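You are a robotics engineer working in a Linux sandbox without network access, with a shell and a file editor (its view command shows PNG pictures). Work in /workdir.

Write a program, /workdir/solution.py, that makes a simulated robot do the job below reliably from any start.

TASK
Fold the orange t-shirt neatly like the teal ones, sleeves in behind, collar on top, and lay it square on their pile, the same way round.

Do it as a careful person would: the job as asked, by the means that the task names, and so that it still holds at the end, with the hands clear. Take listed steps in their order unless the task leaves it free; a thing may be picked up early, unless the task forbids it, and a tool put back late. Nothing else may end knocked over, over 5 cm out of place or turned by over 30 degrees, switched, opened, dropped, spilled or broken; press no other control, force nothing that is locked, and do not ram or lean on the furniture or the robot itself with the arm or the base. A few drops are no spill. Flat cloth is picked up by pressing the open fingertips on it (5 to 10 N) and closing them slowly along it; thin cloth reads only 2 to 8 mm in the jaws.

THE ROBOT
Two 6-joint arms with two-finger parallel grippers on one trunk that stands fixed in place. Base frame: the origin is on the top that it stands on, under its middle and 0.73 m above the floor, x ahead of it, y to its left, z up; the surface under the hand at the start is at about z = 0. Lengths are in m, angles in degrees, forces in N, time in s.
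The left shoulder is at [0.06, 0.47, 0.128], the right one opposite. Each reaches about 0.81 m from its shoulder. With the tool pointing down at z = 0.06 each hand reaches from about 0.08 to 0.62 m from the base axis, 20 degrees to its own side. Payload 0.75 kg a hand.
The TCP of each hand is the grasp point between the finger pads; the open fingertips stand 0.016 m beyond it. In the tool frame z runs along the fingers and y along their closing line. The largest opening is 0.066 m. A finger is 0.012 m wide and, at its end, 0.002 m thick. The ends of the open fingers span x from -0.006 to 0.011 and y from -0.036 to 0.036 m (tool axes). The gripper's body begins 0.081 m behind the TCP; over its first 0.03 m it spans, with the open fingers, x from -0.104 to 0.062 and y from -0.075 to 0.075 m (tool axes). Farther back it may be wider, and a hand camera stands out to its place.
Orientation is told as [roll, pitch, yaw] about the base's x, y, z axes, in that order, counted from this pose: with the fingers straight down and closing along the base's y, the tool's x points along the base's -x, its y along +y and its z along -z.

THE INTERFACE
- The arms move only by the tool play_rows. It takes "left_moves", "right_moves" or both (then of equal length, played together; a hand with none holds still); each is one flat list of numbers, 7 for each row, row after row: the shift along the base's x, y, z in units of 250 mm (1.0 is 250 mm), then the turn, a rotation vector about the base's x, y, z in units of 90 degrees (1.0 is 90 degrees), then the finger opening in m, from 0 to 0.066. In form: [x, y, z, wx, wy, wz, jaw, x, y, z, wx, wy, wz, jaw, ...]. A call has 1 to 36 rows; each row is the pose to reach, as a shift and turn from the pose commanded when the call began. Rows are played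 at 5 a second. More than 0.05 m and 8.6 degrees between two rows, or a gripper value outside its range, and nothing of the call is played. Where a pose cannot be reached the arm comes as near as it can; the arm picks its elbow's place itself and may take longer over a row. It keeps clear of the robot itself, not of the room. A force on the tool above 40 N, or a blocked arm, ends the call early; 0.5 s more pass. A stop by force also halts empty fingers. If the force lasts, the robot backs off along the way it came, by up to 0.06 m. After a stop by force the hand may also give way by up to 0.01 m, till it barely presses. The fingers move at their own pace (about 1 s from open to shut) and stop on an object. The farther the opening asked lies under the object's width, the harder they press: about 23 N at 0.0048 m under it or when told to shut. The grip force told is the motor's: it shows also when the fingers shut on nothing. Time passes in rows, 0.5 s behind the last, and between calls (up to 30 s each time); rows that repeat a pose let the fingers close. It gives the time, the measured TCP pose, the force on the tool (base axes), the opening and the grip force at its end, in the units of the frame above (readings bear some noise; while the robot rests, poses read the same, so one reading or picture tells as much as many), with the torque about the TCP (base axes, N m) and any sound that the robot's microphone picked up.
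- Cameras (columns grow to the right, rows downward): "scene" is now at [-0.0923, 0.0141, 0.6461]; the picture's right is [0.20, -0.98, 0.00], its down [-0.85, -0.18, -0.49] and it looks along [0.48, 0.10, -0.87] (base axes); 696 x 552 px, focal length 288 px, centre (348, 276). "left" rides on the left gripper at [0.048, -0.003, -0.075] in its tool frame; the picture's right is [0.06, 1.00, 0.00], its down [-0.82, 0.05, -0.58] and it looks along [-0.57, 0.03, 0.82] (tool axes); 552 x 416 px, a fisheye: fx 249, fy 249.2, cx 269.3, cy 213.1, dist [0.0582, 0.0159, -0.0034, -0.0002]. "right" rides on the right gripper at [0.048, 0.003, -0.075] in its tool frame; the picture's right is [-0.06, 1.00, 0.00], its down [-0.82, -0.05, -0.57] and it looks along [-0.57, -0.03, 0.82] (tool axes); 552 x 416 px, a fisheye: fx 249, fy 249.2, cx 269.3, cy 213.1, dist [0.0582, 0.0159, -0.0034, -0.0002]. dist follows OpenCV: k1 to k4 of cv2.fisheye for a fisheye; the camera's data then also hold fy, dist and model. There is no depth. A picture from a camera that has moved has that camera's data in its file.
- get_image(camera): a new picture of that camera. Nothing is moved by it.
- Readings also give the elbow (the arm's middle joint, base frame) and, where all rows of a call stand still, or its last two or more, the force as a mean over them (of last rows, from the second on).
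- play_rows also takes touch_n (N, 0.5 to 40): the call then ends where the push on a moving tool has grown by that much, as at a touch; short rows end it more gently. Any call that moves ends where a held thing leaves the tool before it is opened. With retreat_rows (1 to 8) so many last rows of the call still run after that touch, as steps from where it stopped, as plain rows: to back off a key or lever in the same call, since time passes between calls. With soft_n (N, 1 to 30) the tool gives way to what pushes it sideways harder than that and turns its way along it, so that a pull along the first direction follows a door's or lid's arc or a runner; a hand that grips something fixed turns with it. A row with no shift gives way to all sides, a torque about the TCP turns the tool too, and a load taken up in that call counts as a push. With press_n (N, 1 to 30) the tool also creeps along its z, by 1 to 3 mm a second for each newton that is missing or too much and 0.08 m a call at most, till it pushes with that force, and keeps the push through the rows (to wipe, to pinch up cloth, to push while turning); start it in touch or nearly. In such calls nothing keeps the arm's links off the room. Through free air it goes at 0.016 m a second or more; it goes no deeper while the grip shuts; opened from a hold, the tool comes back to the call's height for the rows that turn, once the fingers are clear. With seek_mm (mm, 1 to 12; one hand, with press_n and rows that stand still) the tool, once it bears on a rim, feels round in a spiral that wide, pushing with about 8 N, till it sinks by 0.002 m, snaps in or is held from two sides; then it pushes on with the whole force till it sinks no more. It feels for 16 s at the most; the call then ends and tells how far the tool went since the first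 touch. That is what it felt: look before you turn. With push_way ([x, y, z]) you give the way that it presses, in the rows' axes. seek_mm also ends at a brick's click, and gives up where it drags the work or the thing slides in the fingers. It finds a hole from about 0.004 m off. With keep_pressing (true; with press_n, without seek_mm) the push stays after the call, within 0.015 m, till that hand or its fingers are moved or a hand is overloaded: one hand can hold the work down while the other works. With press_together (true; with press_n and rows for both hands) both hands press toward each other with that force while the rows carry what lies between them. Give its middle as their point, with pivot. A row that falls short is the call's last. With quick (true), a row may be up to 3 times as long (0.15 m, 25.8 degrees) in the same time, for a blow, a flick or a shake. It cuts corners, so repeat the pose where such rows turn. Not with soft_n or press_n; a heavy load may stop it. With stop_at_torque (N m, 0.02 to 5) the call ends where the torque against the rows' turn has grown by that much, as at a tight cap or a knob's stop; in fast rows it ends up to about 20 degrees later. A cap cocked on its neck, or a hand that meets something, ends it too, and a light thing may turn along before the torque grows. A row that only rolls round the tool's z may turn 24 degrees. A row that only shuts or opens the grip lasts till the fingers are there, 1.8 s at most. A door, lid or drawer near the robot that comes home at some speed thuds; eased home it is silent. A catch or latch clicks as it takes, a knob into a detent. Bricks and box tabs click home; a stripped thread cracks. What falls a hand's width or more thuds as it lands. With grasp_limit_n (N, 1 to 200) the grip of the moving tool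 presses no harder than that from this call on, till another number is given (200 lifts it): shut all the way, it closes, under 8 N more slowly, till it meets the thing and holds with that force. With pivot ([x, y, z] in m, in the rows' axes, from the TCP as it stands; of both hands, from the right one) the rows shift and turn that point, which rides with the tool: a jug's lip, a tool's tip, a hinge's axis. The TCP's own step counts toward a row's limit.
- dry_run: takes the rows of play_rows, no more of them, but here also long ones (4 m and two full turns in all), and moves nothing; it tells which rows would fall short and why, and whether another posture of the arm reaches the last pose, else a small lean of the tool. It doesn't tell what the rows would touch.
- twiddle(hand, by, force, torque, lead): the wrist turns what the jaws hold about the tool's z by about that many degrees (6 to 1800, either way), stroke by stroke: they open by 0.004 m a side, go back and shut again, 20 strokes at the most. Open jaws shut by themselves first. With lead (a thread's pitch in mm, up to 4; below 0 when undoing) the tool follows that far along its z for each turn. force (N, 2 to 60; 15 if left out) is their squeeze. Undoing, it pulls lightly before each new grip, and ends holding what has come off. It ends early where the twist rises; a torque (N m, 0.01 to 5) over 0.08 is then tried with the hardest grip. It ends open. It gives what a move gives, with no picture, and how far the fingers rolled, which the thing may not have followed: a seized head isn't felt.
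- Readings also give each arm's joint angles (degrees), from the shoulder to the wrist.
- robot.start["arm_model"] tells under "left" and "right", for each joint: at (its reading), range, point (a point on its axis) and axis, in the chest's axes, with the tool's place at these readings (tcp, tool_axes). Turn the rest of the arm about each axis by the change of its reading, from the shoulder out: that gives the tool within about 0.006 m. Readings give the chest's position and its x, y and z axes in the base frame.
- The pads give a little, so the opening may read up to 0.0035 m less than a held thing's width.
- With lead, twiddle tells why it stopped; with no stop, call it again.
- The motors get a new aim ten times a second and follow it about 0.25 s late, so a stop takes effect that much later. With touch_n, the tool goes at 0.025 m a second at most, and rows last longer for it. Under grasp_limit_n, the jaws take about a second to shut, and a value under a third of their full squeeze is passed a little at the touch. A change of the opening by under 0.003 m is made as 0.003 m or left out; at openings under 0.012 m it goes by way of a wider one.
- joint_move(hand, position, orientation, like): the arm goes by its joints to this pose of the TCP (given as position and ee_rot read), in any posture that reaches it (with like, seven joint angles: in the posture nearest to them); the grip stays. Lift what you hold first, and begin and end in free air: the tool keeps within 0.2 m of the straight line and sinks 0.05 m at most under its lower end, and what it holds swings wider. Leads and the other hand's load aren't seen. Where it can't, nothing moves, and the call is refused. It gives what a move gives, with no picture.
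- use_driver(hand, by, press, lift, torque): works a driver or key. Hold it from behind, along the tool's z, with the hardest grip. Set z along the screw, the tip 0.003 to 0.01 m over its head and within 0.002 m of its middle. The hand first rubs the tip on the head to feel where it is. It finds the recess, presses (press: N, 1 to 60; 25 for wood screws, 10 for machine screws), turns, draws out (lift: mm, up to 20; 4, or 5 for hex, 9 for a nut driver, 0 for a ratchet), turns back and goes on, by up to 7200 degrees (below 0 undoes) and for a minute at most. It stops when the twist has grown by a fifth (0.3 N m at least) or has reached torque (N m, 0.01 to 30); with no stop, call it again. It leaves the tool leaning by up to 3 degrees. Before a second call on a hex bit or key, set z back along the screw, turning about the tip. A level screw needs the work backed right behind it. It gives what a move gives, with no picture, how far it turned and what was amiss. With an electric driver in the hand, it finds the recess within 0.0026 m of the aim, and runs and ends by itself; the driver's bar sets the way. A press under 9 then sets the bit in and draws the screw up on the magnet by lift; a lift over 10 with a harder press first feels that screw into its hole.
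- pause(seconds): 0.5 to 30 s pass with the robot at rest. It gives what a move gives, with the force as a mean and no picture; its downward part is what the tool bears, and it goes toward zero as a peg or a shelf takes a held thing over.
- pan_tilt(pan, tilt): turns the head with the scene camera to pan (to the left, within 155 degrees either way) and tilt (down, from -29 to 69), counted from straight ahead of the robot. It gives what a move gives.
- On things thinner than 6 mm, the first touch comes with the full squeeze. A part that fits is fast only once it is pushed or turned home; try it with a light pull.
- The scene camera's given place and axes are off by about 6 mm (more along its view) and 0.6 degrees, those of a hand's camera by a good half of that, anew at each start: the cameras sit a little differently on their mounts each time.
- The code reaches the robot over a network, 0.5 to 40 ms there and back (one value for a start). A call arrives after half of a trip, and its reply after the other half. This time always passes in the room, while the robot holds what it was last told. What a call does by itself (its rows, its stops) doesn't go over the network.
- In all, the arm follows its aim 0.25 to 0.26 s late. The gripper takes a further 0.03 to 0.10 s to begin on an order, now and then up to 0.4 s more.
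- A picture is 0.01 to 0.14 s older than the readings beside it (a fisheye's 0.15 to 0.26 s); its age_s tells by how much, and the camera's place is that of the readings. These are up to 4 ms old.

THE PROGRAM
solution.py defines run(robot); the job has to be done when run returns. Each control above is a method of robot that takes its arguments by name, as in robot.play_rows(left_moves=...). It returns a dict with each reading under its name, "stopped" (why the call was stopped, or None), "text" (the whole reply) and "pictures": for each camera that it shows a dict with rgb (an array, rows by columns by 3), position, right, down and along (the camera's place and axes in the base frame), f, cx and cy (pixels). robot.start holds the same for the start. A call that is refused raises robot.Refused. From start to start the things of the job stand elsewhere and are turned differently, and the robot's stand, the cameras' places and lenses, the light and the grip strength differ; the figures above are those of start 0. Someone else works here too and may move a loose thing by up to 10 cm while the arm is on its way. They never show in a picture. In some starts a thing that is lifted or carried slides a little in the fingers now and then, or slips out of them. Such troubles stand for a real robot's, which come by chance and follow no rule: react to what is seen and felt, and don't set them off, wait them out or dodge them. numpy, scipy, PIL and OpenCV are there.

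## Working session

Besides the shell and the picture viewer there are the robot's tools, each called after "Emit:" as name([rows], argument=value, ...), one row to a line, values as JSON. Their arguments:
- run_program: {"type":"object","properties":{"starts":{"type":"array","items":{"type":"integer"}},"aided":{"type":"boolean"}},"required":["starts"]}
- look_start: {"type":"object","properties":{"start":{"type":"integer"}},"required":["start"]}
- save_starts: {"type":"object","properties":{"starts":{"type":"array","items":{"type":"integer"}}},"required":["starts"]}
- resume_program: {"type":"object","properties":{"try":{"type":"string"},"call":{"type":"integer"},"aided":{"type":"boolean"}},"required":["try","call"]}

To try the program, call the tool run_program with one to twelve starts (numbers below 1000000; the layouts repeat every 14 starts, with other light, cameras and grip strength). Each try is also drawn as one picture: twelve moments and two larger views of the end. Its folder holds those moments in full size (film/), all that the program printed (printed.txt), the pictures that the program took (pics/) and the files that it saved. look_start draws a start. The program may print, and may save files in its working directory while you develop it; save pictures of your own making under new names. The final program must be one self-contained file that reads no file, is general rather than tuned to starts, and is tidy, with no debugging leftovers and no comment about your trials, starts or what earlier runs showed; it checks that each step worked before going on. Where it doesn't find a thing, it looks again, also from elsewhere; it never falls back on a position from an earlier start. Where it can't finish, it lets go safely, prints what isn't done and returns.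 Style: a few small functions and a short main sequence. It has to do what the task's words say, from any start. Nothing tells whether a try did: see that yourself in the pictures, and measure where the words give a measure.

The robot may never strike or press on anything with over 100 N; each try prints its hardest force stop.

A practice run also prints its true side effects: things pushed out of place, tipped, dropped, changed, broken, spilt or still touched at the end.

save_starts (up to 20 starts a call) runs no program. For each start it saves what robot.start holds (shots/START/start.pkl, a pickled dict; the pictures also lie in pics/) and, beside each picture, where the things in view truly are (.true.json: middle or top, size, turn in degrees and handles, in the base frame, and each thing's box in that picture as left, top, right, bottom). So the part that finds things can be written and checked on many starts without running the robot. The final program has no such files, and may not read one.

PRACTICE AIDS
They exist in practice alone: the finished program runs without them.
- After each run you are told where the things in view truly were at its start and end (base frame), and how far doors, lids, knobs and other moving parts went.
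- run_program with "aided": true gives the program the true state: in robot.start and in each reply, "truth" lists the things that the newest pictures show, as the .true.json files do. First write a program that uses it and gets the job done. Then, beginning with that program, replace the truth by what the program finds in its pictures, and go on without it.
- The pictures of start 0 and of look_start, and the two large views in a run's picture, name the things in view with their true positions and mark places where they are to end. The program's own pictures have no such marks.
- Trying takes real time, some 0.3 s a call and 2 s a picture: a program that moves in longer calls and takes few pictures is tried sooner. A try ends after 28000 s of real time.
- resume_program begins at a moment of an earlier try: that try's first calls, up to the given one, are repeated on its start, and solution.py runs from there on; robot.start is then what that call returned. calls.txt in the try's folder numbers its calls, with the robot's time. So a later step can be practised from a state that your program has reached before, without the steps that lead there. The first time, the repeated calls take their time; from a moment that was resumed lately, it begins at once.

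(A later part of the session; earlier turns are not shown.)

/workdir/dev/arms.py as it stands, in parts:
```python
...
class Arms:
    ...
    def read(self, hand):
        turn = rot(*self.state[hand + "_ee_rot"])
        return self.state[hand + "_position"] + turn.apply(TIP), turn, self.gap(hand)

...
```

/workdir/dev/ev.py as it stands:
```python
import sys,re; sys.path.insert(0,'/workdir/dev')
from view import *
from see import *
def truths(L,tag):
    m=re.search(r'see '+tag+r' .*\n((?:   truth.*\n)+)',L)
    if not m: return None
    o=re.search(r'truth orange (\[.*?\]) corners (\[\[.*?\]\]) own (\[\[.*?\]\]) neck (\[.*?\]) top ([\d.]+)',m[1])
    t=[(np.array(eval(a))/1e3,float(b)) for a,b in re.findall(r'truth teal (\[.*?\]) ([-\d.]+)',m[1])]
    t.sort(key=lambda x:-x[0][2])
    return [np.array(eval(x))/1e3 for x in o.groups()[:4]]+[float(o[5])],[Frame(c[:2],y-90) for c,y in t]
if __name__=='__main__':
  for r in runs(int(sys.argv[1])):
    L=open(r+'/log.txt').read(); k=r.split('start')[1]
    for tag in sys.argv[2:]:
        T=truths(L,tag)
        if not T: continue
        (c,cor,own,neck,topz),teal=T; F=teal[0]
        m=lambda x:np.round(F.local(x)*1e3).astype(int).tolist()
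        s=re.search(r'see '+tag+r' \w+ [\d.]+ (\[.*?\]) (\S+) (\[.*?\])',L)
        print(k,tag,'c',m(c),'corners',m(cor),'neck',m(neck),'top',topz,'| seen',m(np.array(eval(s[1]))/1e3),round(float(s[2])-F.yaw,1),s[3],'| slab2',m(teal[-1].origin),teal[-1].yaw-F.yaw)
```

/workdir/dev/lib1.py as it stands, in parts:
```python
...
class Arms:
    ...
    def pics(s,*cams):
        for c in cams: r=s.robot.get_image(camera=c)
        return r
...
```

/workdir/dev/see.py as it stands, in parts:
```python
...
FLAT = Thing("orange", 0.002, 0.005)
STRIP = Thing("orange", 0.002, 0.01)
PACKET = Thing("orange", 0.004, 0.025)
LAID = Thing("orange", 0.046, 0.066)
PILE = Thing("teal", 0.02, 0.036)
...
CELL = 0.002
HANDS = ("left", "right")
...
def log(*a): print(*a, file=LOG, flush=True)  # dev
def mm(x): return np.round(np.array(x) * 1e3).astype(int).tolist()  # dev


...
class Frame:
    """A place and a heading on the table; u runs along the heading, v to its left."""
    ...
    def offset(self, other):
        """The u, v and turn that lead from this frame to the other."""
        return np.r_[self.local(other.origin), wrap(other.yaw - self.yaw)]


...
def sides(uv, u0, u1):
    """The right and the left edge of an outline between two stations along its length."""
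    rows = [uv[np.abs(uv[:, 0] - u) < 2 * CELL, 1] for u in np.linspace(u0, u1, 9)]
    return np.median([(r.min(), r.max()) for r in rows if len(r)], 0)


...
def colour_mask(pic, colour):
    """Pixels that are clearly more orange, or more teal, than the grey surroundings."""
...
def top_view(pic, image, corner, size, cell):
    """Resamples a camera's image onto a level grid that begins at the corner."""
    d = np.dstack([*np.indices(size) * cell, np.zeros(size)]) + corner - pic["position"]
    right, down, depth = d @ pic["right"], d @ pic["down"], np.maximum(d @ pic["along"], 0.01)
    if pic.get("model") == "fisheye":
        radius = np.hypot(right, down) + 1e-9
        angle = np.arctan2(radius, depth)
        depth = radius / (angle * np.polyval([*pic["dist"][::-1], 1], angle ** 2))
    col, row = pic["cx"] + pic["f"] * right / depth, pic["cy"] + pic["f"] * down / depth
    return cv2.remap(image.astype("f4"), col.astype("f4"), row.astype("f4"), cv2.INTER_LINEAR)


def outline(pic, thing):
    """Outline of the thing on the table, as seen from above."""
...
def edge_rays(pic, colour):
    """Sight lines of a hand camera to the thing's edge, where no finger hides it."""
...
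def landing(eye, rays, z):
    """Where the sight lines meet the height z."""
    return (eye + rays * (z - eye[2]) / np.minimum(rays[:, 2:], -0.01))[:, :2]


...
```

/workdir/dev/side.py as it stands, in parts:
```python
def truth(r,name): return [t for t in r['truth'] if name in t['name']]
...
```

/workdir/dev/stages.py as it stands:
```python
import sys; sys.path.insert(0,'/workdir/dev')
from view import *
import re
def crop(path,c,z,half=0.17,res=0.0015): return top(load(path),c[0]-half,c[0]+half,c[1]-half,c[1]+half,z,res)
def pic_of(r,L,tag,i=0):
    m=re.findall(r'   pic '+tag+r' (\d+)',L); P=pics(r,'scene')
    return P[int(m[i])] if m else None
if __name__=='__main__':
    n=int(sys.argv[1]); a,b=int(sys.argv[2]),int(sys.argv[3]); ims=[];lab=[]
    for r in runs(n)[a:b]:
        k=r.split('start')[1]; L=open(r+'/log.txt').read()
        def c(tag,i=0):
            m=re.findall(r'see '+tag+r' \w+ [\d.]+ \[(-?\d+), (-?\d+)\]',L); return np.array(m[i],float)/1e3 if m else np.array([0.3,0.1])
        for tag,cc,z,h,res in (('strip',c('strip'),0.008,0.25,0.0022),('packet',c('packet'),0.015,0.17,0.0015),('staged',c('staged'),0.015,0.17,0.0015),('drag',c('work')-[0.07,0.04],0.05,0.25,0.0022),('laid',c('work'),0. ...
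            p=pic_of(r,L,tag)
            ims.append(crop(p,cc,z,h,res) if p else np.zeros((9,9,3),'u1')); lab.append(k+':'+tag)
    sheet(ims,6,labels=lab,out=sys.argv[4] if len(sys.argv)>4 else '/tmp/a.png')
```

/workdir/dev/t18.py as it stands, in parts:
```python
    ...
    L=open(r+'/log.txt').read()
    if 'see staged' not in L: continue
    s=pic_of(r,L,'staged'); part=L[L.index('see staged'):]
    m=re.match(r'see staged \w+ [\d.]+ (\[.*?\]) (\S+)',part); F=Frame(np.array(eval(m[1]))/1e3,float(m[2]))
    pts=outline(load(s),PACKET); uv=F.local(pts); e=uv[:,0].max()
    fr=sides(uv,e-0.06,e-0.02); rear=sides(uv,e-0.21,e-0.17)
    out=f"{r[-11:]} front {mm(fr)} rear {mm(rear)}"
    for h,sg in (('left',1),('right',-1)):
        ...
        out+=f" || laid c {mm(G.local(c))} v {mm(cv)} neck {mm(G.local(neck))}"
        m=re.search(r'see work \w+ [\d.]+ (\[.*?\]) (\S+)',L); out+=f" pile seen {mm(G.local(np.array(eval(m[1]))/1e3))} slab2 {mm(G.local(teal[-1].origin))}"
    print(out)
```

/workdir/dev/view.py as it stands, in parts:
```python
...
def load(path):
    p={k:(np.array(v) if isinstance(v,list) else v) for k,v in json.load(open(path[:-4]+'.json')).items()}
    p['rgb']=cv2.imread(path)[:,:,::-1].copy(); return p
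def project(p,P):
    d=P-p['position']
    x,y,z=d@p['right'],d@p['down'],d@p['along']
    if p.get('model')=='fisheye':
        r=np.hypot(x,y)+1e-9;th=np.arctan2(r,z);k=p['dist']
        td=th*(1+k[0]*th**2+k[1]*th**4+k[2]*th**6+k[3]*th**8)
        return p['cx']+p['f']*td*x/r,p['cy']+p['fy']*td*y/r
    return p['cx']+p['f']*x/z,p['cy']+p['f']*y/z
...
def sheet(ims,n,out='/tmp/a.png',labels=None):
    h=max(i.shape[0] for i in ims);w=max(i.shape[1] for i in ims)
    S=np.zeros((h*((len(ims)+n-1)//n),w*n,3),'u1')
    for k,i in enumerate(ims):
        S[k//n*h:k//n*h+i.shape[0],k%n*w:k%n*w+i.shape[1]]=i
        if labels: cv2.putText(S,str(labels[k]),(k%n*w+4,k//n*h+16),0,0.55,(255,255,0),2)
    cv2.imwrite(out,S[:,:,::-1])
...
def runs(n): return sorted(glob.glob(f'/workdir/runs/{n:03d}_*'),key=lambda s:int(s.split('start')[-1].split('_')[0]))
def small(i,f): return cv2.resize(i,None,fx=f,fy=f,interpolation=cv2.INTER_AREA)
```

View /tmp/a.png

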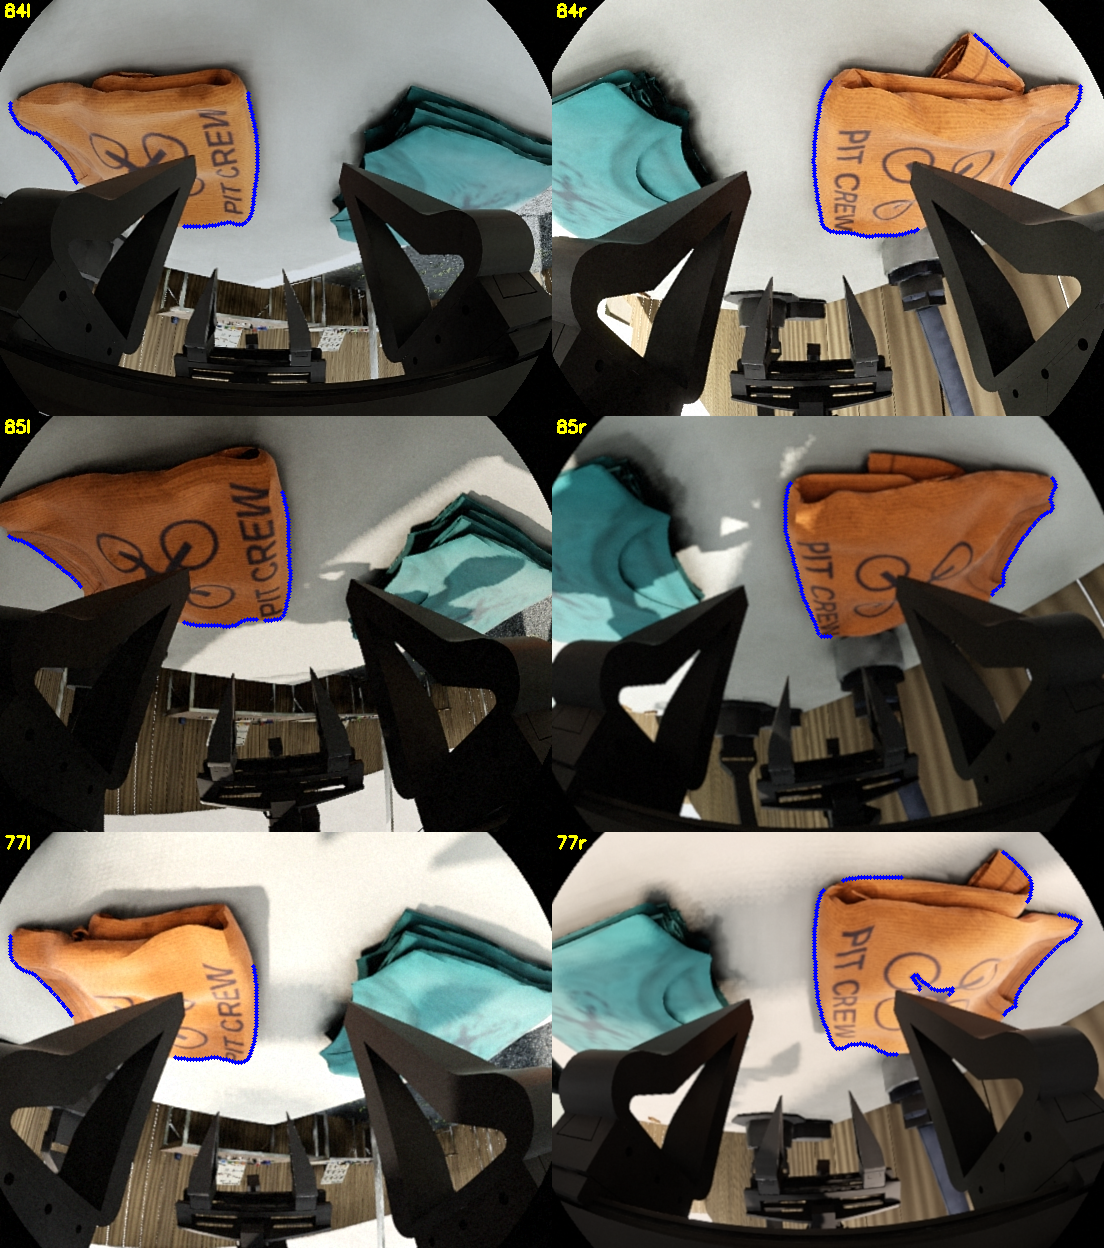

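```bash
cd /workdir && cat > dev/t20.py <<'EOF'
import sys,re; sys.path.insert(0,'/workdir/dev')
from stages import *
import see
from see import *
from scipy.ndimage import map_coordinates
def tip_of(p,h):
    s=1 if h=='left' else -1
    C=np.array([[0.06*s,1,0],[-0.82,0.05*s,-0.575],[-0.57,0.03*s,0.82]]); u,_,vt=np.linalg.svd(C); C=u@vt
    R=np.array([p['right'],p['down'],p['along']]).T@C
    return p['position']+R@(np.array([0,0,0.016])-[0.048,-0.003*s,-0.075])
def rays2(pic,colour):
    mask = colour_mask(pic, colour)
    light = cv2.GaussianBlur(pic["rgb"].max(-1), (0, 0), 1)
    row, col = np.indices(mask.shape)
    hidden = (light < 0.45 * np.percentile(light[mask], 70)) & (row > 145) | (np.hypot(col - pic["cx"], row - pic["cy"]) > 1.12 * pic["f"])
    dark = np.pad(hidden[2:-2, 2:-2], 2, constant_values=True)
    solid = cv2.morphologyEx((mask & ~dark).astype("u1"), cv2.MORPH_OPEN, np.ones((5, 5)))
    contours, _ = cv2.findContours(solid, cv2.RETR_EXTERNAL, cv2.CHAIN_APPROX_NONE)
    col, row = np.vstack([np.zeros((0, 2), int)] + [c[::3, 0] for c in contours if cv2.contourArea(c) > 1500]).T
    free = cv2.dilate(dark.astype("u1"), np.ones((13, 13)))[row, col] == 0
    x, y = (col[free] - pic["cx"]) / pic["f"], (row[free] - pic["cy"]) / pic["fy"]
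    radius = angle = np.hypot(x, y) + 1e-9
    for _ in range(8):
        angle = radius / np.polyval([*pic["dist"][::-1], 1], angle ** 2)
    local = np.c_[x / radius * np.sin(angle), y / radius * np.sin(angle), np.cos(angle)]
    rays = local @ np.array([pic["right"], pic["down"], pic["along"]])
    return rays[rays[:, 2] < -0.25]
def sdf(points):
    corner=points.min(0)-0.15; ij=np.round((points-corner)/CELL).astype('i4'); im=np.zeros(ij.max(0)+75,'u1'); cv2.fillPoly(im,[ij[:,::-1]],1)
    d=(cv2.distanceTransform(1-im,cv2.DIST_L2,5)-cv2.distanceTransform(im,cv2.DIST_L2,5))*CELL
    d=cv2.GaussianBlur(d,(0,0),1).astype(float)
    return lambda P: map_coordinates(d,((P-corner)/CELL).T,order=1,mode='nearest')
def fit(pic,tip,points,thing,rays,prism):
    tree=cKDTree(points); D=sdf(points)
    def eye(q): return tip + q[:3] + Rot.from_rotvec(q[3:]).apply(pic["position"] - tip)
    def misses(q):
        R=Rot.from_rotvec(q[3:]).apply(rays)
        if prism: return np.abs(np.minimum(*[D(landing(eye(q),R,z)) for z in (thing.low,thing.high)]))*-rays[:,2]
        return tree.query(landing(eye(q),R,(thing.low+thing.high)/2))[0]*-rays[:,2]
    def cost(q, scale):
        fit = np.sqrt(np.log1p((misses(q) / scale) ** 2) * 40 / len(rays))
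        return np.r_[fit, q[:2] / 0.012, q[2] / 0.005, q[3:] / 0.05]
    q = np.zeros(6)
    for scale in (0.02, 0.006, 0.002):
        q = least_squares(cost, q, x_scale=[0.01] * 3 + [0.05] * 3, args=(scale,), max_nfev=25).x
    return q,np.median(misses(q))
if __name__=='__main__':
  A=[]
  for n in map(int,sys.argv[1:]):
   for r in runs(n):
    L=open(r+'/log.txt').read()
    if 'see staged' not in L: continue
    s=pic_of(r,L,'staged'); part=L[L.index('see staged'):]
    if 'press t' not in part: continue
    m=re.match(r'see staged \w+ [\d.]+ (\[.*?\]) (\S+)',part); F=Frame(np.array(eval(m[1]))/1e3,float(m[2]))
    pts=outline(load(s),PACKET); uv=F.local(pts)
    edge = np.mean([uv[np.abs(uv[:, 1] - v) < 0.008, 0].max(initial=0.08) for v in (0.064, -0.064)]) - 0.002
    out=r[-11:]; row=[]
    for h,sg in (('left',1),('right',-1)):
        p=load([x for x in pics(r,h) if x>s][0]); tip=tip_of(p,h); R2=rays2(p,'orange')
        q=F.local(landing(p['position'],R2,0.006)); q2=F.local(landing(p['position'],R2,0.015))
        for rays,prism in ((edge_rays(p,'orange'),0),(R2,0),(R2,1)):
            e,res=fit(p,tip,pts,PACKET,rays,prism); t=np.array([edge,sg*0.064])-e[:2]@F.axes
            k=(q[:,0]<t[0]-0.015)&(q[:,0]>t[0]-0.055)&(sg*q[:,1]>0.03); k2=(np.abs(q2[:,1]-t[1]+sg*0.01)<0.012)&(q2[:,0]>0.03)
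            v=[sg*(np.median(q[k,1])-t[1])*1e3,np.median(q2[k2,0]-t[0])*1e3,np.degrees(np.linalg.norm(e[3:5])),res*1e3,e[2]*1e3]; row.append(v)
            out+=" %3.0f %3.0f %4.1f %3.1f %3.0f|"%tuple(v)
        out+='|'
    print(out); A.append(row)
  np.set_printoptions(precision=1,suppress=True); print(np.nanmean(A,0)); print(np.nanstd(A,0))
EOF
python3 dev/t20.py 16 18
```

```text
016_start64  28   3  4.7 1.2   2|  23   4  4.7 1.1   3|  30  11  6.0 1.9   8||  16  12  6.2 1.0  -6|  15  12  6.3 1.4  -2|  28  15  5.8 1.6   3||
016_start65  26   2  2.6 1.3   3|  21   2  3.2 1.2   1|  31   8  4.1 1.4   8||  19  12  6.1 2.1  -3|  15  11  6.2 2.4  -0|  25   8  0.9 3.4  -0||
016_start66  23   7  8.6 1.7   4|  12   1  5.6 1.1   0|  28   4  5.1 1.2   4||  12   9  5.0 1.2  -3|  12   8  3.8 1.4   3|  21  14  5.4 1.8   1||
016_start67  20   1  6.4 1.3  -5|  13   1  6.4 1.1  -2|  20  11  5.6 1.5   2||   9 -15 11.1 1.4  -8|  14 -12 11.1 1.8  -7|  26   5  9.5 1.5  -1||
016_start68  31   9  7.6 1.1   4|  22   9  7.8 1.1   4|  33   3  4.5 0.8   6||  13   3  5.6 1.4  -6|  12   0  6.0 1.6  -3|  20   9  5.4 2.3  -2||
016_start69  31   5  3.6 0.9   5|  21   4  3.9 0.9   5|  31  12  5.7 0.9  10||  17   5  5.6 1.2  -6|  15   4  6.2 1.6  -2|  24  11  5.0 2.2  -3||
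016_start70  23  10  7.7 1.2  -0|   9   7  7.9 1.1   1|  18   6  2.7 1.1   0||   4  -3  7.4 1.4  -7|   4  -5  7.6 1.7  -5|  13   3  4.4 2.2  -1||
016_start71  26   1  1.9 1.2   1|  20   1  1.0 1.2   4|  28   6  4.0 1.7   8||  22  10  7.7 1.8   0|  18   9  7.8 1.9   2|  33  13  7.9 2.4   6||
016_start72  35   5  6.1 1.0  -0|  23   6  7.2 0.9  -0|  32  12  6.3 0.9   3||  29   8  6.6 1.1   4|  27   9  6.3 1.2   2|  35  11  6.7 1.4   7||
016_start73  18  -1  7.6 0.9   1|   7   1  8.1 1.1  -1|  19  -6  3.4 1.5  -1||  23   2  6.7 2.6  -5|  16   1  6.3 2.5  -4|  24   6  4.4 2.2  -3||
016_start74  24   6  7.1 1.1  -2|  16   6  7.4 0.9   2|  30  12  7.8 1.1   8||  21   8  5.7 1.1  -4|  20   7  5.9 1.4   1|  29  14  6.8 1.5   1||
018_start76  24   5  7.2 1.5  -0|  15   5  7.8 1.2   2|  26   6  5.5 1.3   5||  22  10  6.3 1.6   1|  24  11  7.1 1.7   2|  38  15  9.0 1.7   5||
018_start77  22  -0  4.6 1.1  -3|   7   3  7.1 1.1  -1|  18   2  1.7 1.2  -1||   8   9  7.9 1.5  -2|   9  10  8.5 1.6  -2|  18   7  1.7 2.2   3||
018_start78  39   2  3.7 1.0   3|  20   4  5.3 1.0   2|  30  11  5.9 1.1   8||  19   9  7.1 1.0  -4|  16   7  5.2 2.1  -1|  31  12  6.7 2.2   1||
018_start79  31   1  3.4 1.1   2|  13   1  5.1 1.2  -2|  21   8  3.7 1.4   4||  10   4  7.1 2.1  -3|   6   5  8.1 2.3  -0|  12   8  6.3 2.3   2||
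018_start80  30  -0  1.0 1.0   2|  14   2  2.8 1.1   1|  29   4  2.5 1.1   6||  18   2  5.4 1.0  -1|   6   3  7.3 1.1  -0|  15  10  6.2 1.3   3||
018_start81  24  -3  6.8 1.3  -8|  13  -4  7.8 1.2  -7|  19   4  6.6 1.2  -3||  21   9  8.9 1.1  -8|  14   5  6.8 1.5  -3|  21  11  9.2 1.4  -2||
018_start82  28   5  6.5 1.6   0|  19   5  7.2 1.5   2|  28   1  3.6 1.2   3||   2   3  9.2 1.7  -6|   3   1  8.8 1.7  -4|  15   8  6.1 2.1   1||
018_start83  24   7  3.3 1.2  -1|  18   6  3.1 1.0   4|  29  13  5.1 1.1   6||  16  -1  5.5 1.1  -8|  10  -1  7.3 1.2  -4|  17   4  4.7 0.9  -2||
018_start84  27   7  5.9 1.8   1|  13   7  7.1 1.1  -0|  24   6  1.5 1.5   2||  -7 -28 10.0 2.1  -8|   1   1  9.3 2.0  -5|   8   6  7.7 2.3  -3||
018_start85  31   2  1.1 0.9   4|  13   1  2.2 1.2   1|  21   8  4.1 1.3   5||  14  12  6.9 0.8  -0|  14  10  5.9 1.2   4|  28  16  7.5 1.3   4||
018_start86  21   6  6.1 1.1  -3|  19   5  6.2 1.0  -1|  31  13  6.4 1.6   1||  27   6  5.4 0.9   3|  24   7  5.1 1.2   2|  35   9  6.2 1.7   9||
018_start88  26   3  6.5 1.2   1|   9   2  8.3 1.0  -2|  19  14  7.5 1.2   4||  19   7  6.0 0.9  -3|   7   6  5.0 1.5  -3|  16  10  4.2 1.3  -2||
[[26.5  3.6  5.2  1.2  0.4]
 [15.7  3.5  5.8  1.1  0.6]
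 [25.9  7.3  4.8  1.3  4.1]
 [15.4  4.1  6.9  1.4 -3.7]
 [13.1  4.7  6.9  1.7 -1.3]
 [23.1  9.7  6.   1.9  1.2]]
[[4.9 3.2 2.2 0.2 3. ]
 [5.  2.8 2.1 0.1 2.6]
 [5.3 4.8 1.7 0.3 3.3]
 [8.2 9.  1.6 0.5 3.5]
 [6.7 5.6 1.6 0.4 2.9]
 [8.1 3.6 2.1 0.5 3.3]]
```

```bash
cd /workdir && cat > dev/t21.py <<'EOF'
import sys,re; sys.path.insert(0,'/workdir/dev')
from t20 import *
TH={'side':FLAT,'strip':STRIP,'packet':PACKET,'push':PILE,'back':LAID,'mid':LAID}
A={}; ims=[];lab=[]
for r in runs(18):
    L=open(r+'/log.txt').read()
    for tag,thing in TH.items():
        ms=list(re.finditer(r'see '+tag+r' (\w+) [\d.]+ (\[.*?\]) (\S+)',L))
        if not ms or (ms[0][1]!=thing.colour): continue
        m=ms[0]; s=pic_of(r,L,tag); F=Frame(np.array(eval(m[2]))/1e3,float(m[3])); pts=outline(load(s),thing)
        for h in {'side':HANDS,'strip':HANDS,'packet':['right'],'push':['left'],'back':['right'],'mid':['left']}[tag]:
            p=load([x for x in pics(r,h) if x>s][0]); tip=tip_of(p,h); R1=edge_rays(p,thing.colour); R2=rays2(p,thing.colour)
            if len(R1)<25: continue
            row=[]
            for rays,prism in ((R1,0),(R2,0),(R2,1)):
                e,res=fit(p,tip,pts,thing,rays,prism); row.append([*(e[:2]@F.axes*1e3),e[2]*1e3,np.degrees(np.linalg.norm(e[3:5])),res*1e3,len(rays)])
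            A.setdefault((tag,h),[]).append(row)
            if r[-2:] in ('85','79') and tag in ('push','back','mid'):
                im=p['rgb'].copy(); u,v=project(p,p['position']+R2)
                for a,b in zip(u,v): cv2.circle(im,(int(a),int(b)),2,(255,0,0),-1)
                u,v=project(p,p['position']+R1)
                for a,b in zip(u,v): cv2.circle(im,(int(a),int(b)),2,(0,0,255),-1)
                ims.append(im); lab.append(r[-2:]+tag)
np.set_printoptions(precision=1,suppress=True,linewidth=150)
for k,a in A.items():
    a=np.array(a); print(k,len(a))
    for i in range(3): print('   ',a[:,i].mean(0),a[:,i,:3].std(0),'diff std',(a[:,i,:2]-a[:,0,:2]).std(0))
sheet([small(i,0.8) for i in ims],3,labels=lab)
EOF
python3 dev/t21.py
```

```text
('side', 'left') 12
    [  7.    2.2   2.7   1.6   0.7 184.1] [8.  5.  2.8] diff std [0. 0.]
    [  7.9   2.2   2.3   1.7   0.7 181.7] [7.5 4.9 3.1] diff std [1.6 0.9]
    [  7.3   3.6   4.1   2.    0.5 181.7] [7.5 8.8 2.7] diff std [1.5 4.9]
('side', 'right') 12
    [  4.2   0.7   1.2   2.5   0.7 179. ] [6.6 4.8 2.9] diff std [0. 0.]
    [  4.3   0.6   1.1   2.5   0.7 200.1] [6.7 4.6 2.9] diff std [0.3 0.8]
    [  2.9   3.4   1.3   3.2   0.5 200.1] [6.5 4.5 3.5] diff std [0.5 0.9]
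('strip', 'left') 12
    [ 9.3  1.9  3.9  2.7  0.8 94.7] [5.7 6.  4.7] diff std [0. 0.]
    [  3.6   2.    3.3   3.1   0.8 253. ] [2.5 5.8 3.9] diff std [3.5 4.5]
    [  6.9   7.9   5.7   2.8   0.8 253. ] [4.5 5.6 4.1] diff std [3.9 4.2]
('strip', 'right') 12
    [  8.3   1.3  -0.3   3.8   0.8 101.8] [8.4 9.  4. ] diff std [0. 0.]
    [  1.3   2.5  -0.3   4.    0.9 250.4] [2.2 7.9 2.9] diff std [6.9 3.8]
    [  6.5  -3.1   2.2   3.    1.  250.4] [5.7 8.1 3.4] diff std [5.5 4.2]
('packet', 'right') 12
    [  1.1  -0.7   0.4   3.8   1.1 162.9] [4.9 6.5 3.9] diff std [0. 0.]
    [  1.5  -0.4   0.3   3.9   1.1 189.6] [5.  6.1 3.9] diff std [1.  1.6]
    [  3.9  -1.6  11.1   4.9   1.2 189.6] [5.3 6.4 4.1] diff std [1.5 1.2]
('push', 'left') 12
    [-4.9  1.   0.4  2.8  0.8 74.2] [6.5 9.2 2.2] diff std [0. 0.]
    [-5.4 -1.   0.5  2.9  0.9 80.4] [ 6.7 12.   2.1] diff std [1.5 4.4]
    [-7.4  0.8  3.   3.1  1.  80.4] [ 9.  11.7  2.3] diff std [3.7 3.7]
('back', 'right') 11
    [-8.6 -2.7 -0.3  4.2  1.1 77.5] [ 7.7 18.5  4.6] diff std [0. 0.]
    [-8.4 -1.5 -0.4  4.1  1.1 80.6] [ 7.8 20.4  4.5] diff std [0.7 3.9]
    [-13.    6.6   3.2   3.3   1.2  80.6] [7.7 9.5 2.4] diff std [ 1.  14.8]
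('mid', 'left') 11
    [-6.3  3.1  3.2  3.1  1.  68.6] [8.6 9.8 1.8] diff std [0. 0.]
    [-6.3  3.1  3.2  3.1  1.  68.6] [8.6 9.8 1.8] diff std [0. 0.]
    [-7.9  3.7  4.8  3.   1.2 68.6] [10.8  8.8  1.3] diff std [ 3.6 10. ]
```

View /tmp/a.png

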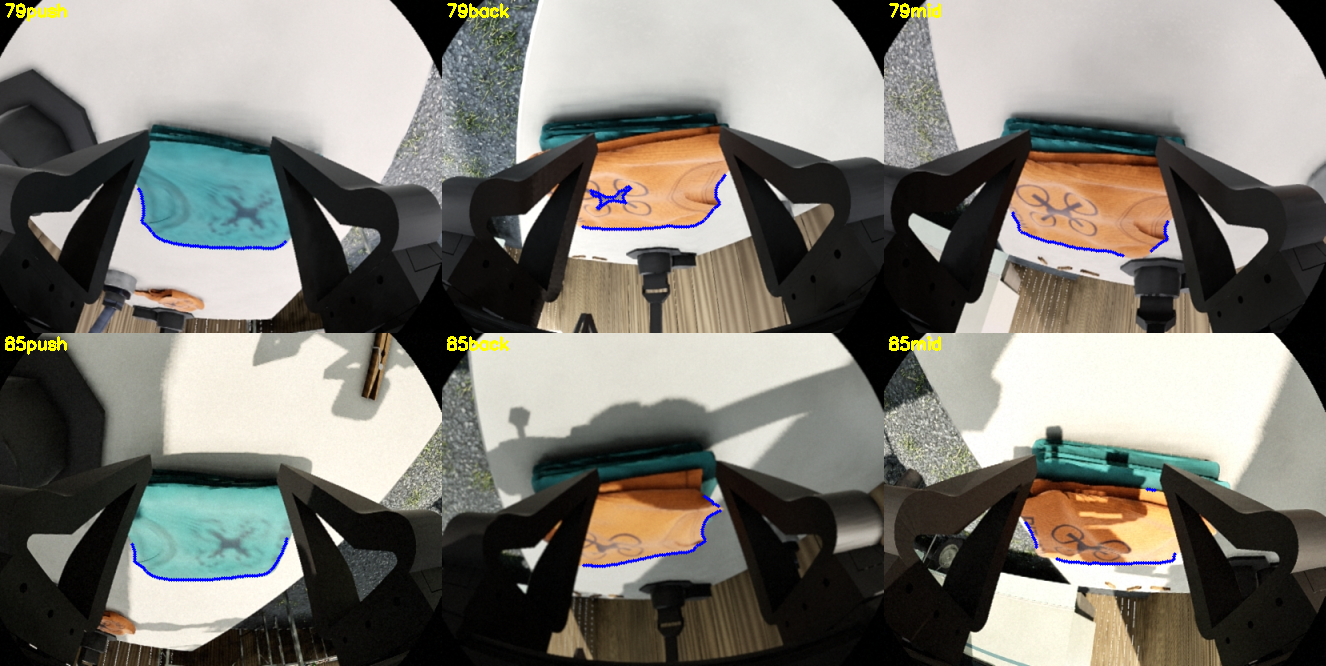

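```bash
cd /workdir && cat > dev/t22.py <<'EOF'
import sys,re; sys.path.insert(0,'/workdir/dev')
from t20 import *
from ev import truths
A=[]
for n in (16,18):
   for r in runs(n):
    L=open(r+'/log.txt').read()
    if 'see staged' not in L: continue
    s=pic_of(r,L,'staged'); part=L[L.index('see staged'):]
    if 'press t' not in part: continue
    m=re.match(r'see staged \w+ [\d.]+ (\[.*?\]) (\S+)',part); F=Frame(np.array(eval(m[1]))/1e3,float(m[2]))
    pts=outline(load(s),PACKET); uv=F.local(pts)
    edge = np.mean([uv[np.abs(uv[:, 1] - v) < 0.008, 0].max(initial=0.08) for v in (0.064, -0.064)]) - 0.002
    fr=sides(uv,edge-0.055,edge-0.02)
    out=r[-11:]+f' {mm(fr)}'; row=[]; old=[]
    for h,sg in (('left',1),('right',-1)):
        p=load([x for x in pics(r,h) if x>s][0]); tip=tip_of(p,h); R2=rays2(p,'orange')
        q=F.local(landing(p['position'],R2,0.006)); k=(q[:,0]<edge-0.015)&(q[:,0]>edge-0.055)&(sg*q[:,1]>0.03); ev=np.median(q[k,1]); me=fr[(sg+1)//2]
        e,res=fit(p,tip,pts,PACKET,R2,0); ev_B=(e[:2]@F.axes)[1]
        eye=tip+e[:3]+Rot.from_rotvec(e[3:]).apply(p['position']-tip); q=F.local(landing(eye,Rot.from_rotvec(e[3:]).apply(R2),0.006)); k=(q[:,0]<edge-0.015)&(q[:,0]>edge-0.055)&(sg*q[:,1]>0.03); ev2=np.median(q[k,1])
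        e3,_=fit(p,tip,pts,PACKET,R2,1)
        e0,_=fit(p,tip,pts,PACKET,edge_rays(p,'orange'),0)
        v=np.array([(e0[:2]@F.axes)[1],ev_B,(e3[:2]@F.axes)[1],me-ev,ev_B+me-ev2])*1e3; row.append(v); out+=' | '+' '.join('%4.0f'%x for x in v)
    T=truths(L,'laid')
    if T:
        (c,cor,own,neck,topz),teal=T; G=teal[0]; cv=np.sort(G.local(cor)[:,1])
        m=re.search(r'see work \w+ [\d.]+ (\[.*?\]) (\S+)',L); out+=f" || laid c {mm(G.local(c)[1])} v {mm(cv)} pile seen {mm(G.local(np.array(eval(m[1]))/1e3))[1]} slab2 {mm(G.local(teal[-1].origin))[1]}"
    print(out); A.append(row)
np.set_printoptions(precision=1,suppress=True); A=np.array(A); print(A.mean(0)); print(A.std(0)); print((A-A[:,:,3:4]).std(0))
EOF
python3 dev/t22.py
```

```text
016_start64 [-89, 90] |    1   -4    4   -0   -0 |    1    2  -11   -8   -5 || laid c 6 v [-98, -73, 90, 97] pile seen 2 slab2 9
016_start65 [-89, 89] |   -5  -10    1   -6   -6 |   -7   -4  -13  -12   -8 || laid c 3 v [-104, -72, 96, 97] pile seen -4 slab2 9
016_start66 [-80, 83] |   11    1   17    8    8 |   24   24   15   18   22 || laid c -3 v [-92, -76, 87, 96] pile seen 11 slab2 8
016_start67 [-87, 95] |    6    0    7   16    3 |   24   19    8   11   23
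016_start68 [-89, 88] |   -2  -10    0   -8   -7 |   -6   -5  -13  -18  -10 || laid c 11 v [-95, -82, 89, 112] pile seen 1 slab2 9
016_start69 [-90, 90] |    5   -5    5    0   -2 |    4    6   -3   -5    4 || laid c 12 v [-77, -76, 95, 112] pile seen 1 slab2 8
016_start70 [-80, 84] |   11   -3    6    8    1 |   -4   -3  -14  -16   -4 || laid c 0 v [-90, -70, 68, 84] pile seen 2 slab2 10
016_start71 [-83, 89] |   -3   -9    0   -2   -6 |   -1    2  -10   -4   -3 || laid c 18 v [-80, -61, 96, 110] pile seen 5 slab2 7
016_start72 [-95, 95] |    8   -4    6    5   -0 |    4    7   -1    3    4 || laid c 0 v [-117, -83, 91, 104] pile seen 2 slab2 9
016_start73 [-93, 83] |    3   -9    4    9   -5 |   -8   -1   -9  -14   -5 || laid c -16 v [-137, -73, 35, 82] pile seen -2 slab2 8
016_start74 [-92, 86] |    5   -3   11    3    2 |    3    4   -5   -5    0 || laid c -2 v [-114, -83, 89, 100] pile seen -1 slab2 8
018_start76 [-90, 87] |   -2  -11   -0   -3   -6 |   -0   -3  -16   -4   -9 || laid c 4 v [-90, -85, 85, 97] pile seen -5 slab2 8
018_start77 [-81, 82] |    4  -10    0    0   -9 |    3    3   -6   -5    0 || laid c -1 v [-91, -80, 76, 76] pile seen 0 slab2 9
018_start78 [-89, 90] |    6  -14   -4   -7  -10 |    0    1   -9  -14   -9 || laid c 14 v [-80, -75, 90, 123] pile seen 0 slab2 9
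018_start79 [-85, 86] |    9   -8    1    1   -6 |    5   10    3   -6    4 || laid c 5 v [-96, -69, 87, 91] pile seen 6 slab2 9
018_start80 [-83, 85] |    3  -12    2   -6   -7 |    4   16    7    3   13 || laid c 12 v [-79, -77, 82, 101] pile seen -1 slab2 9
018_start81 [-89, 92] |    5   -6   -1   23   -4 |   -8   -2   -8  -13   -7 || laid c 8 v [-89, -68, 97, 100] pile seen 10 slab2 10
018_start82 [-82, 86] |   -3  -12   -3   -8  -11 |    5    5   -8  -11    2 || laid c 14 v [-80, -75, 96, 116] pile seen 4 slab2 8
018_start83 [-84, 89] |    2   -4    6    3    0 |   15   21   14   11   22 || laid c 9 v [-95, -71, 94, 105] pile seen 6 slab2 9
018_start84 [-82, 87] |   10   -4    7    5   -0 |    7   -1   -8  -18   -4
018_start85 [-82, 82] |    4  -14   -5   -7  -11 |   -4   -6  -16  -12  -12 || laid c 12 v [-78, -70, 90, 113] pile seen 1 slab2 8
018_start86 [-88, 90] |   -4   -6    5    1   -2 |   10   13    2   13   11 || laid c 2 v [-107, -81, 88, 110] pile seen 8 slab2 9
018_start88 [-83, 84] |    9   -7    3    4   -5 |    0   12    3    1    7 || laid c 16 v [-71, -54, 88, 117] pile seen 14 slab2 8
[[ 3.5 -7.2  3.2  1.7 -3.6]
 [ 3.2  5.3 -4.2 -4.5  1.5]]
[[ 4.9  4.1  4.9  7.7  4.7]
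 [ 8.6  8.5  8.9 10.1 10.3]]
[[6.9 5.8 7.  0.  6.1]
 [6.2 4.5 5.5 0.  5. ]]
```

```bash
cd /workdir && cat > dev/piles.py <<'EOF'
import sys,re; sys.path.insert(0,'/workdir/dev')
from view import *
from see import Frame,wrap
for n in map(int,sys.argv[1:]):
  for r in runs(n):
    L=open(r+'/log.txt').read(); k=int(r.split('start')[1]); out=f'{k} L{k%14}'; H=None
    for m in re.finditer(r'see (home|push|work|back|mid|end) \w+ [\d.]+ (\[.*?\]) (\S+).*\n((?:   truth.*\n)*)',L):
        t=[(np.array(eval(a))/1e3,float(b)) for a,b in re.findall(r'truth teal (\[.*?\]) ([-\d.]+)',m[4])]
        if not t or m[1]=='push' and H is not None and 'push' not in out: out+=' push'; continue
        F=Frame(np.mean([c[:2] for c,y in t],0),np.mean([y for c,y in t])-90)
        if m[1]=='home': H=F; T0=sorted(t,key=lambda x:x[0][2])
        out+=f" | {m[1]} {F.origin[0]*1e3:.0f},{F.origin[1]*1e3:.0f},{F.yaw:.0f}"
        if m[1]=='end': out+=f" => {np.round(H.offset(F)*[1e3,1e3,1])} d={[round(np.linalg.norm(a[0][:2]-b[0][:2])*1e3) for a,b in zip(T0,sorted(t,key=lambda x:x[0][2]))]} cl={re.findall(r'clearance (\d+)',L)[-1]}"
    print(out)
EOF
python3 dev/piles.py 16 17 18; grep -A2 "  push " runs/018_start85/log.txt | grep -v "astray\|align"; grep -h '!!' runs/01[68]*/log.txt | cut -c1-200 | sort | uniq -c | sort -rn | head
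```

```text
  push left u [20, 18, 14, 10, 6, 2, -2, -6, -10, -14, -19, -23, -24] yaws [21, 15, 10, 6, 4, 3, 3, 4, 6, 10, 16, 22, 30] from [309, 396] goal [380, 0]
--
  push right u [-29, -28, -24, -20, -16, -12, -8, -5, -3] yaws [28, 20, 14, 8, 3, 0, -3, -5, -5] from [357, -34] goal [336, 182]
--
  push left u [10, 10, 11, 12, 12, 13, 14, 15, 16] yaws [-5, -3, 0, 3, 6, 10, 13, 17, 21] from [352, 183] goal [326, 402]
      1    !! 116.7 stopped in row 3 (right hand): the force on the tool passed its limit at 51 N (the readings are from after the stop); the commanded pose is now the measured one ['stops so far: 1, the hard
      1    !! 110.0 stopped in row 6 (right hand): the force on the tool passed its limit at 44 N (the readings are from after the stop); the commanded pose is now the measured one ['stops so far: 1, the hardTraceback (most recent call last):
  File "/workdir/dev/piles.py", line 13, in <module>
    if m[1]=='end': out+=f" => {np.round(H.offset(F)*[1e3,1e3,1])} d={[round(np.linalg.norm(a[0][:2]-b[0][:2])*1e3) for a,b in zip(T0,sorted(t,key=lambda x:x[0][2]))]} cl={re.findall(r'clearance (\d+)',L)[-1]}"
                                                                                                                                                                            ~~~~~~~~~~~~~~~~~~~~~~~~~~~~~~~~^^^^
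IndexError: list index out of range
```

```bash
cd /workdir && sed -i "s/re.findall(r'clearance (\\\\d+)',L)\[-1\]/re.findall(r'clearance (\\\\d+)',L)[-1:]/" dev/piles.py && python3 dev/piles.py 16 17 18; sed -n '/see back/,$p' runs/018_start85/log.txt | grep -v "truth orange" | cut -c1-200
```

```text
64 L8 | home 354,435,-5 push | work 377,-5,31 | mid 346,172,-2 | end 361,430,-8 => [ 7. -5. -2.] d=[6, 11] cl=[]
65 L9 | home 313,390,-8 push | work 392,0,32 | mid 326,165,10 | end 319,386,-10 => [ 6. -3. -3.] d=[5, 9] cl=[]
66 L10 | home 342,413,6 push | work 369,3,32 | mid 348,152,-2 | end 351,404,6 => [ 8. -9.  0.] d=[13, 12] cl=[]
67 L11 | home 366,430,-18 push | work 366,-19,26
68 L12 | home 312,398,-19 push | work 383,-7,31 | mid 308,158,14 | end 318,394,-22 => [ 7. -2. -3.] d=[6, 8] cl=[]
69 L13 | home 357,442,-18 push | work 384,-14,28 | mid 334,184,4 | end 394,422,-24 => [42. -8. -6.] d=[38, 47] cl=[]
70 L0 | home 312,423,-20 push | work 377,7,31 | mid 312,146,16 | end 310,432,-21 => [-5.  8. -1.] d=[12, 6] cl=[]
71 L1 | home 306,398,20 push | work 365,-34,26 | mid 370,178,-3 | end 366,414,4 => [ 62.  -5. -16.] d=[53, 72] cl=[]
72 L2 | home 284,382,-8 push | work 398,14,33 | mid 340,144,16 | end 276,394,-8 => [-10.  11.   0.] d=[19, 10] cl=[]
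73 L3 | home 388,428,6 push | work 344,-9,31 | mid 398,139,-11 | end 422,434,2 => [35.  3. -3.] d=[30, 41] cl=[]
74 L4 | home 270,299,22 push | work 362,-13,31 | mid 326,142,11 | end 257,307,20 => [-9. 12. -2.] d=[16, 14] cl=[]
75 L5 | home 330,387,10 push | work 351,-20,31
0 L0
1 L1
2 L2
3 L3
76 L6 | home 298,422,12 push | work 388,4,33 | back 388,4,33 | mid 352,164,4 | end 310,422,10 => [11. -1. -2.] d=[10, 12] cl=['18']
77 L7 | home 286,417,-1 push | work 369,4,30 | back 369,4,30 | mid 310,180,5 | end 306,430,-4 => [19. 13. -2.] d=[24, 22] cl=['18']
78 L8 | home 354,435,-5 push | work 367,-8,31 | back 368,-8,31 | mid 330,178,-4 | end 365,434,-8 => [11. -1. -3.] d=[10, 12] cl=['0']
79 L9 | home 313,390,-8 push | work 383,-12,32 | back 383,-12,32 | mid 324,146,12 | mid 314,415,-10 | end 310,402,-12 => [-5. 12. -4.] d=[16, 11] cl=['0']
80 L10 | home 342,413,6 push | work 376,12,34 | back 376,12,34 | mid 353,184,-4 | end 326,414,8 => [-15.   3.   1.] d=[17, 14] cl=['0']
81 L11 | home 366,430,-18 push | work 354,-42,26 | back 354,-42,26 | mid 312,162,-4 | end 382,426,-26 => [17.  1. -7.] d=[18, 16] cl=['0']
82 L12 | home 312,398,-19 push | work 384,-10,30 | back 384,-10,30 | mid 300,166,14 | end 315,414,-22 => [-2. 16. -3.] d=[18, 14] cl=['0']
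83 L13 | home 357,442,-18 push | work 394,-9,28 | back 394,-9,28 | mid 326,182,7 | end 372,430,-24 => [18. -6. -6.] d=[19, 18] cl=['0']
84 L0 | home 312,423,-20 push | work 390,11,31 | back 390,11,31 | mid 316,188,14 | end 302,440,-21 => [-15.  13.  -1.] d=[22, 18] cl=['0']
85 L1 | home 306,398,20 push | work 350,-35,26 | back 350,-35,26 | mid 348,183,-10 | end 347,406,10 => [41. -6. -9.] d=[41, 43] cl=['18']
86 L2 | home 284,382,-8 push | work 398,20,33 | back 398,20,33 | mid 348,148,12 | end 273,384,-9 => [-11.   1.  -2.] d=[14, 9] cl=['18']
88 L4 | home 270,299,22 push | work 370,-8,31 | back 371,-8,31 | mid 302,166,14 | end 279,290,20 => [  6. -12.  -1.] d=[12, 15] cl=['0']
see back orange 136.4 [361, -15] 23.8 [234, 173] fill 0.884 collar -8
   truth teal [349, -40, 31] 116.0
   truth teal [351, -30, 10] 116.0
   pic back 27
  home [158, 403, -6416] clearance 18
  push right u [-29, -28, -24, -20, -16, -12, -8, -5, -3] yaws [28, 20, 14, 8, 3, 0, -3, -5, -5] from [357, -34] goal [336, 182]
  astray 0 90
  align hand [13.2 -5.  -2.9] [-2.2  8.2 -3.3] [1.1 1.8] 74
low t=141.9 r tip=[379, -160, 7] aim=[379, -158, 0] rot=[1.2, -20.6, 117.6] F=[1.4, 0.7, 3.3] gap=0.0641 gf=0.2
pushed t=146.2 r tip=[312, 92, 17] aim=[311, 97, 12] rot=[1.0, -20.3, 84.1] F=[-4.5, -11.9, 3.6] gap=0.0641 gf=0.1
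see mid orange 149.8 [365, 197] -9.3 [221, 171] fill 0.915 collar 0
   truth teal [347, 180, 31] 79.0
   truth teal [349, 186, 10] 81.0
   pic mid 29
  home [-63, 208, 26634] clearance 18
  push left u [10, 10, 11, 12, 12, 13, 14, 15, 16] yaws [-5, -3, 0, 3, 6, 10, 13, 17, 21] from [352, 183] goal [326, 402]
  astray 0 90
  align hand [14.4  3.   5.2] [-0.9  2.  -1.8] [0.7 1.2] 67
low t=154.8 l tip=[338, 51, 9] aim=[336, 49, 0] rot=[-0.4, -17.2, 84.5] F=[3.8, -7.2, 16.1] gap=0.0649 gf=0.4
pushed t=159.1 l tip=[356, 321, 6] aim=[359, 321, 8] rot=[0.3, -18.5, 110.7] F=[7.0, -5.1, -1.1] gap=0.0649 gf=0.1
see end orange 163.8 [357, 424] 12.2 [219, 168] fill 0.919 collar -2
   truth teal [347, 409, 31] 100.0
   truth teal [347, 404, 10] 101.0
   pic end 31
  home [-42, 1, 5172] clearance 18
```

```bash
cd /workdir && grep -h "astray" runs/01[78]*/log.txt | awk '$2>0{printf "%d/%d ", $2,$3}'; echo; cat > dev/t23.py <<'EOF'
import sys,re; sys.path.insert(0,'/workdir/dev')
from stages import *
from see import *
TH={'side':FLAT,'strip':STRIP,'packet':PACKET,'push':PILE,'staged':PACKET,'back':LAID,'mid':LAID}
A={}
for r in runs(18):
    L=open(r+'/log.txt').read(); P=pics(r,'scene')
    for tag,thing in TH.items():
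        m=re.search(r'see '+tag+r' (\w+) ',L)
        if not m or m[1]!=thing.colour: continue
        s=pic_of(r,L,tag); pts=outline(load(s),thing); now=outline(load(P[P.index(s)+1]),thing)
        row=[]
        for d in (0,0.03,0.05,0.08):
            f=[]
            for a in np.radians(np.arange(0,360,30)):
                c=(pts+d*np.array([np.cos(a),np.sin(a)])).astype('f4')
                f.append(np.mean([cv2.pointPolygonTest(c,tuple(p),True)<-0.012 for p in now[::4].tolist()]))
            row.append(f)
        A.setdefault(tag,[]).append(row)
for k,a in A.items():
    a=np.array(a); print(k,[np.round(np.percentile(a[:,i],[0,10,50,100]),2).tolist() for i in range(4)])
EOF
python3 dev/t23.py
```

```text
14/200 24/209 2/147 5/181 2/152 10/133 1/148 9/168 3/165 3/153 5/149 3/147 
side [[0.0, 0.0, 0.0, 0.07], [0.0, 0.09, 0.18, 0.49], [0.0, 0.12, 0.26, 0.55], [0.0, 0.17, 0.31, 0.58]]
strip [[0.0, 0.0, 0.0, 0.03], [0.07, 0.18, 0.36, 0.48], [0.1, 0.21, 0.44, 0.56], [0.16, 0.26, 0.51, 0.61]]
packet [[0.0, 0.0, 0.0, 0.0], [0.06, 0.17, 0.27, 0.46], [0.17, 0.26, 0.36, 0.54], [0.33, 0.4, 0.48, 0.66]]
push [[0.0, 0.0, 0.0, 0.0], [0.28, 0.3, 0.37, 0.52], [0.34, 0.37, 0.52, 0.56], [0.43, 0.48, 0.59, 0.62]]
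staged [[0.0, 0.0, 0.0, 0.0], [0.17, 0.28, 0.4, 0.52], [0.26, 0.34, 0.49, 0.57], [0.38, 0.45, 0.58, 0.64]]
back [[0.0, 0.0, 0.0, 0.0], [0.27, 0.3, 0.44, 0.51], [0.32, 0.35, 0.53, 0.58], [0.39, 0.44, 0.59, 0.62]]
mid [[0.0, 0.0, 0.0, 0.0], [0.05, 0.2, 0.35, 0.54], [0.16, 0.33, 0.45, 0.6], [0.3, 0.46, 0.55, 0.65]]
```

```bash
cd /workdir && cat > dev/t24.py <<'EOF'
import sys,re; sys.path.insert(0,'/workdir/dev')
from stages import *
from see import *
ims=[]
for r in runs(18):
    L=open(r+'/log.txt').read(); P=pics(r,'scene')
    for m in re.finditer(r'   pic (\w+) (\d+)\n(?:  beyond.*\n)?  astray (\d+) (\d+)',L):
        if int(m[3])>=9:
            p=load(P[int(m[2])+1]); k=colour_mask(p,'orange'); im=p['rgb'].copy(); b=im.copy(); b[k]=(0,0,255)
            ims+= [im[100:500,100:600],b[100:500,100:600]]; print(r,m[1],m[3],np.percentile(p['rgb'][k][:,0],[1,3,10,50,90]))
sheet([small(i,0.7) for i in ims],4)
EOF
python3 dev/t24.py
```

```text
/workdir/runs/018_start77 side 14 [ 17.  22.  31.  89. 212.]
/workdir/runs/018_start77 side 24 [ 16.  22.  31.  89. 212.]
/workdir/runs/018_start79 side 10 [ 18.  26.  38. 103. 180.]
/workdir/runs/018_start81 side 9 [ 12.  21.  38.  92. 160.]
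```

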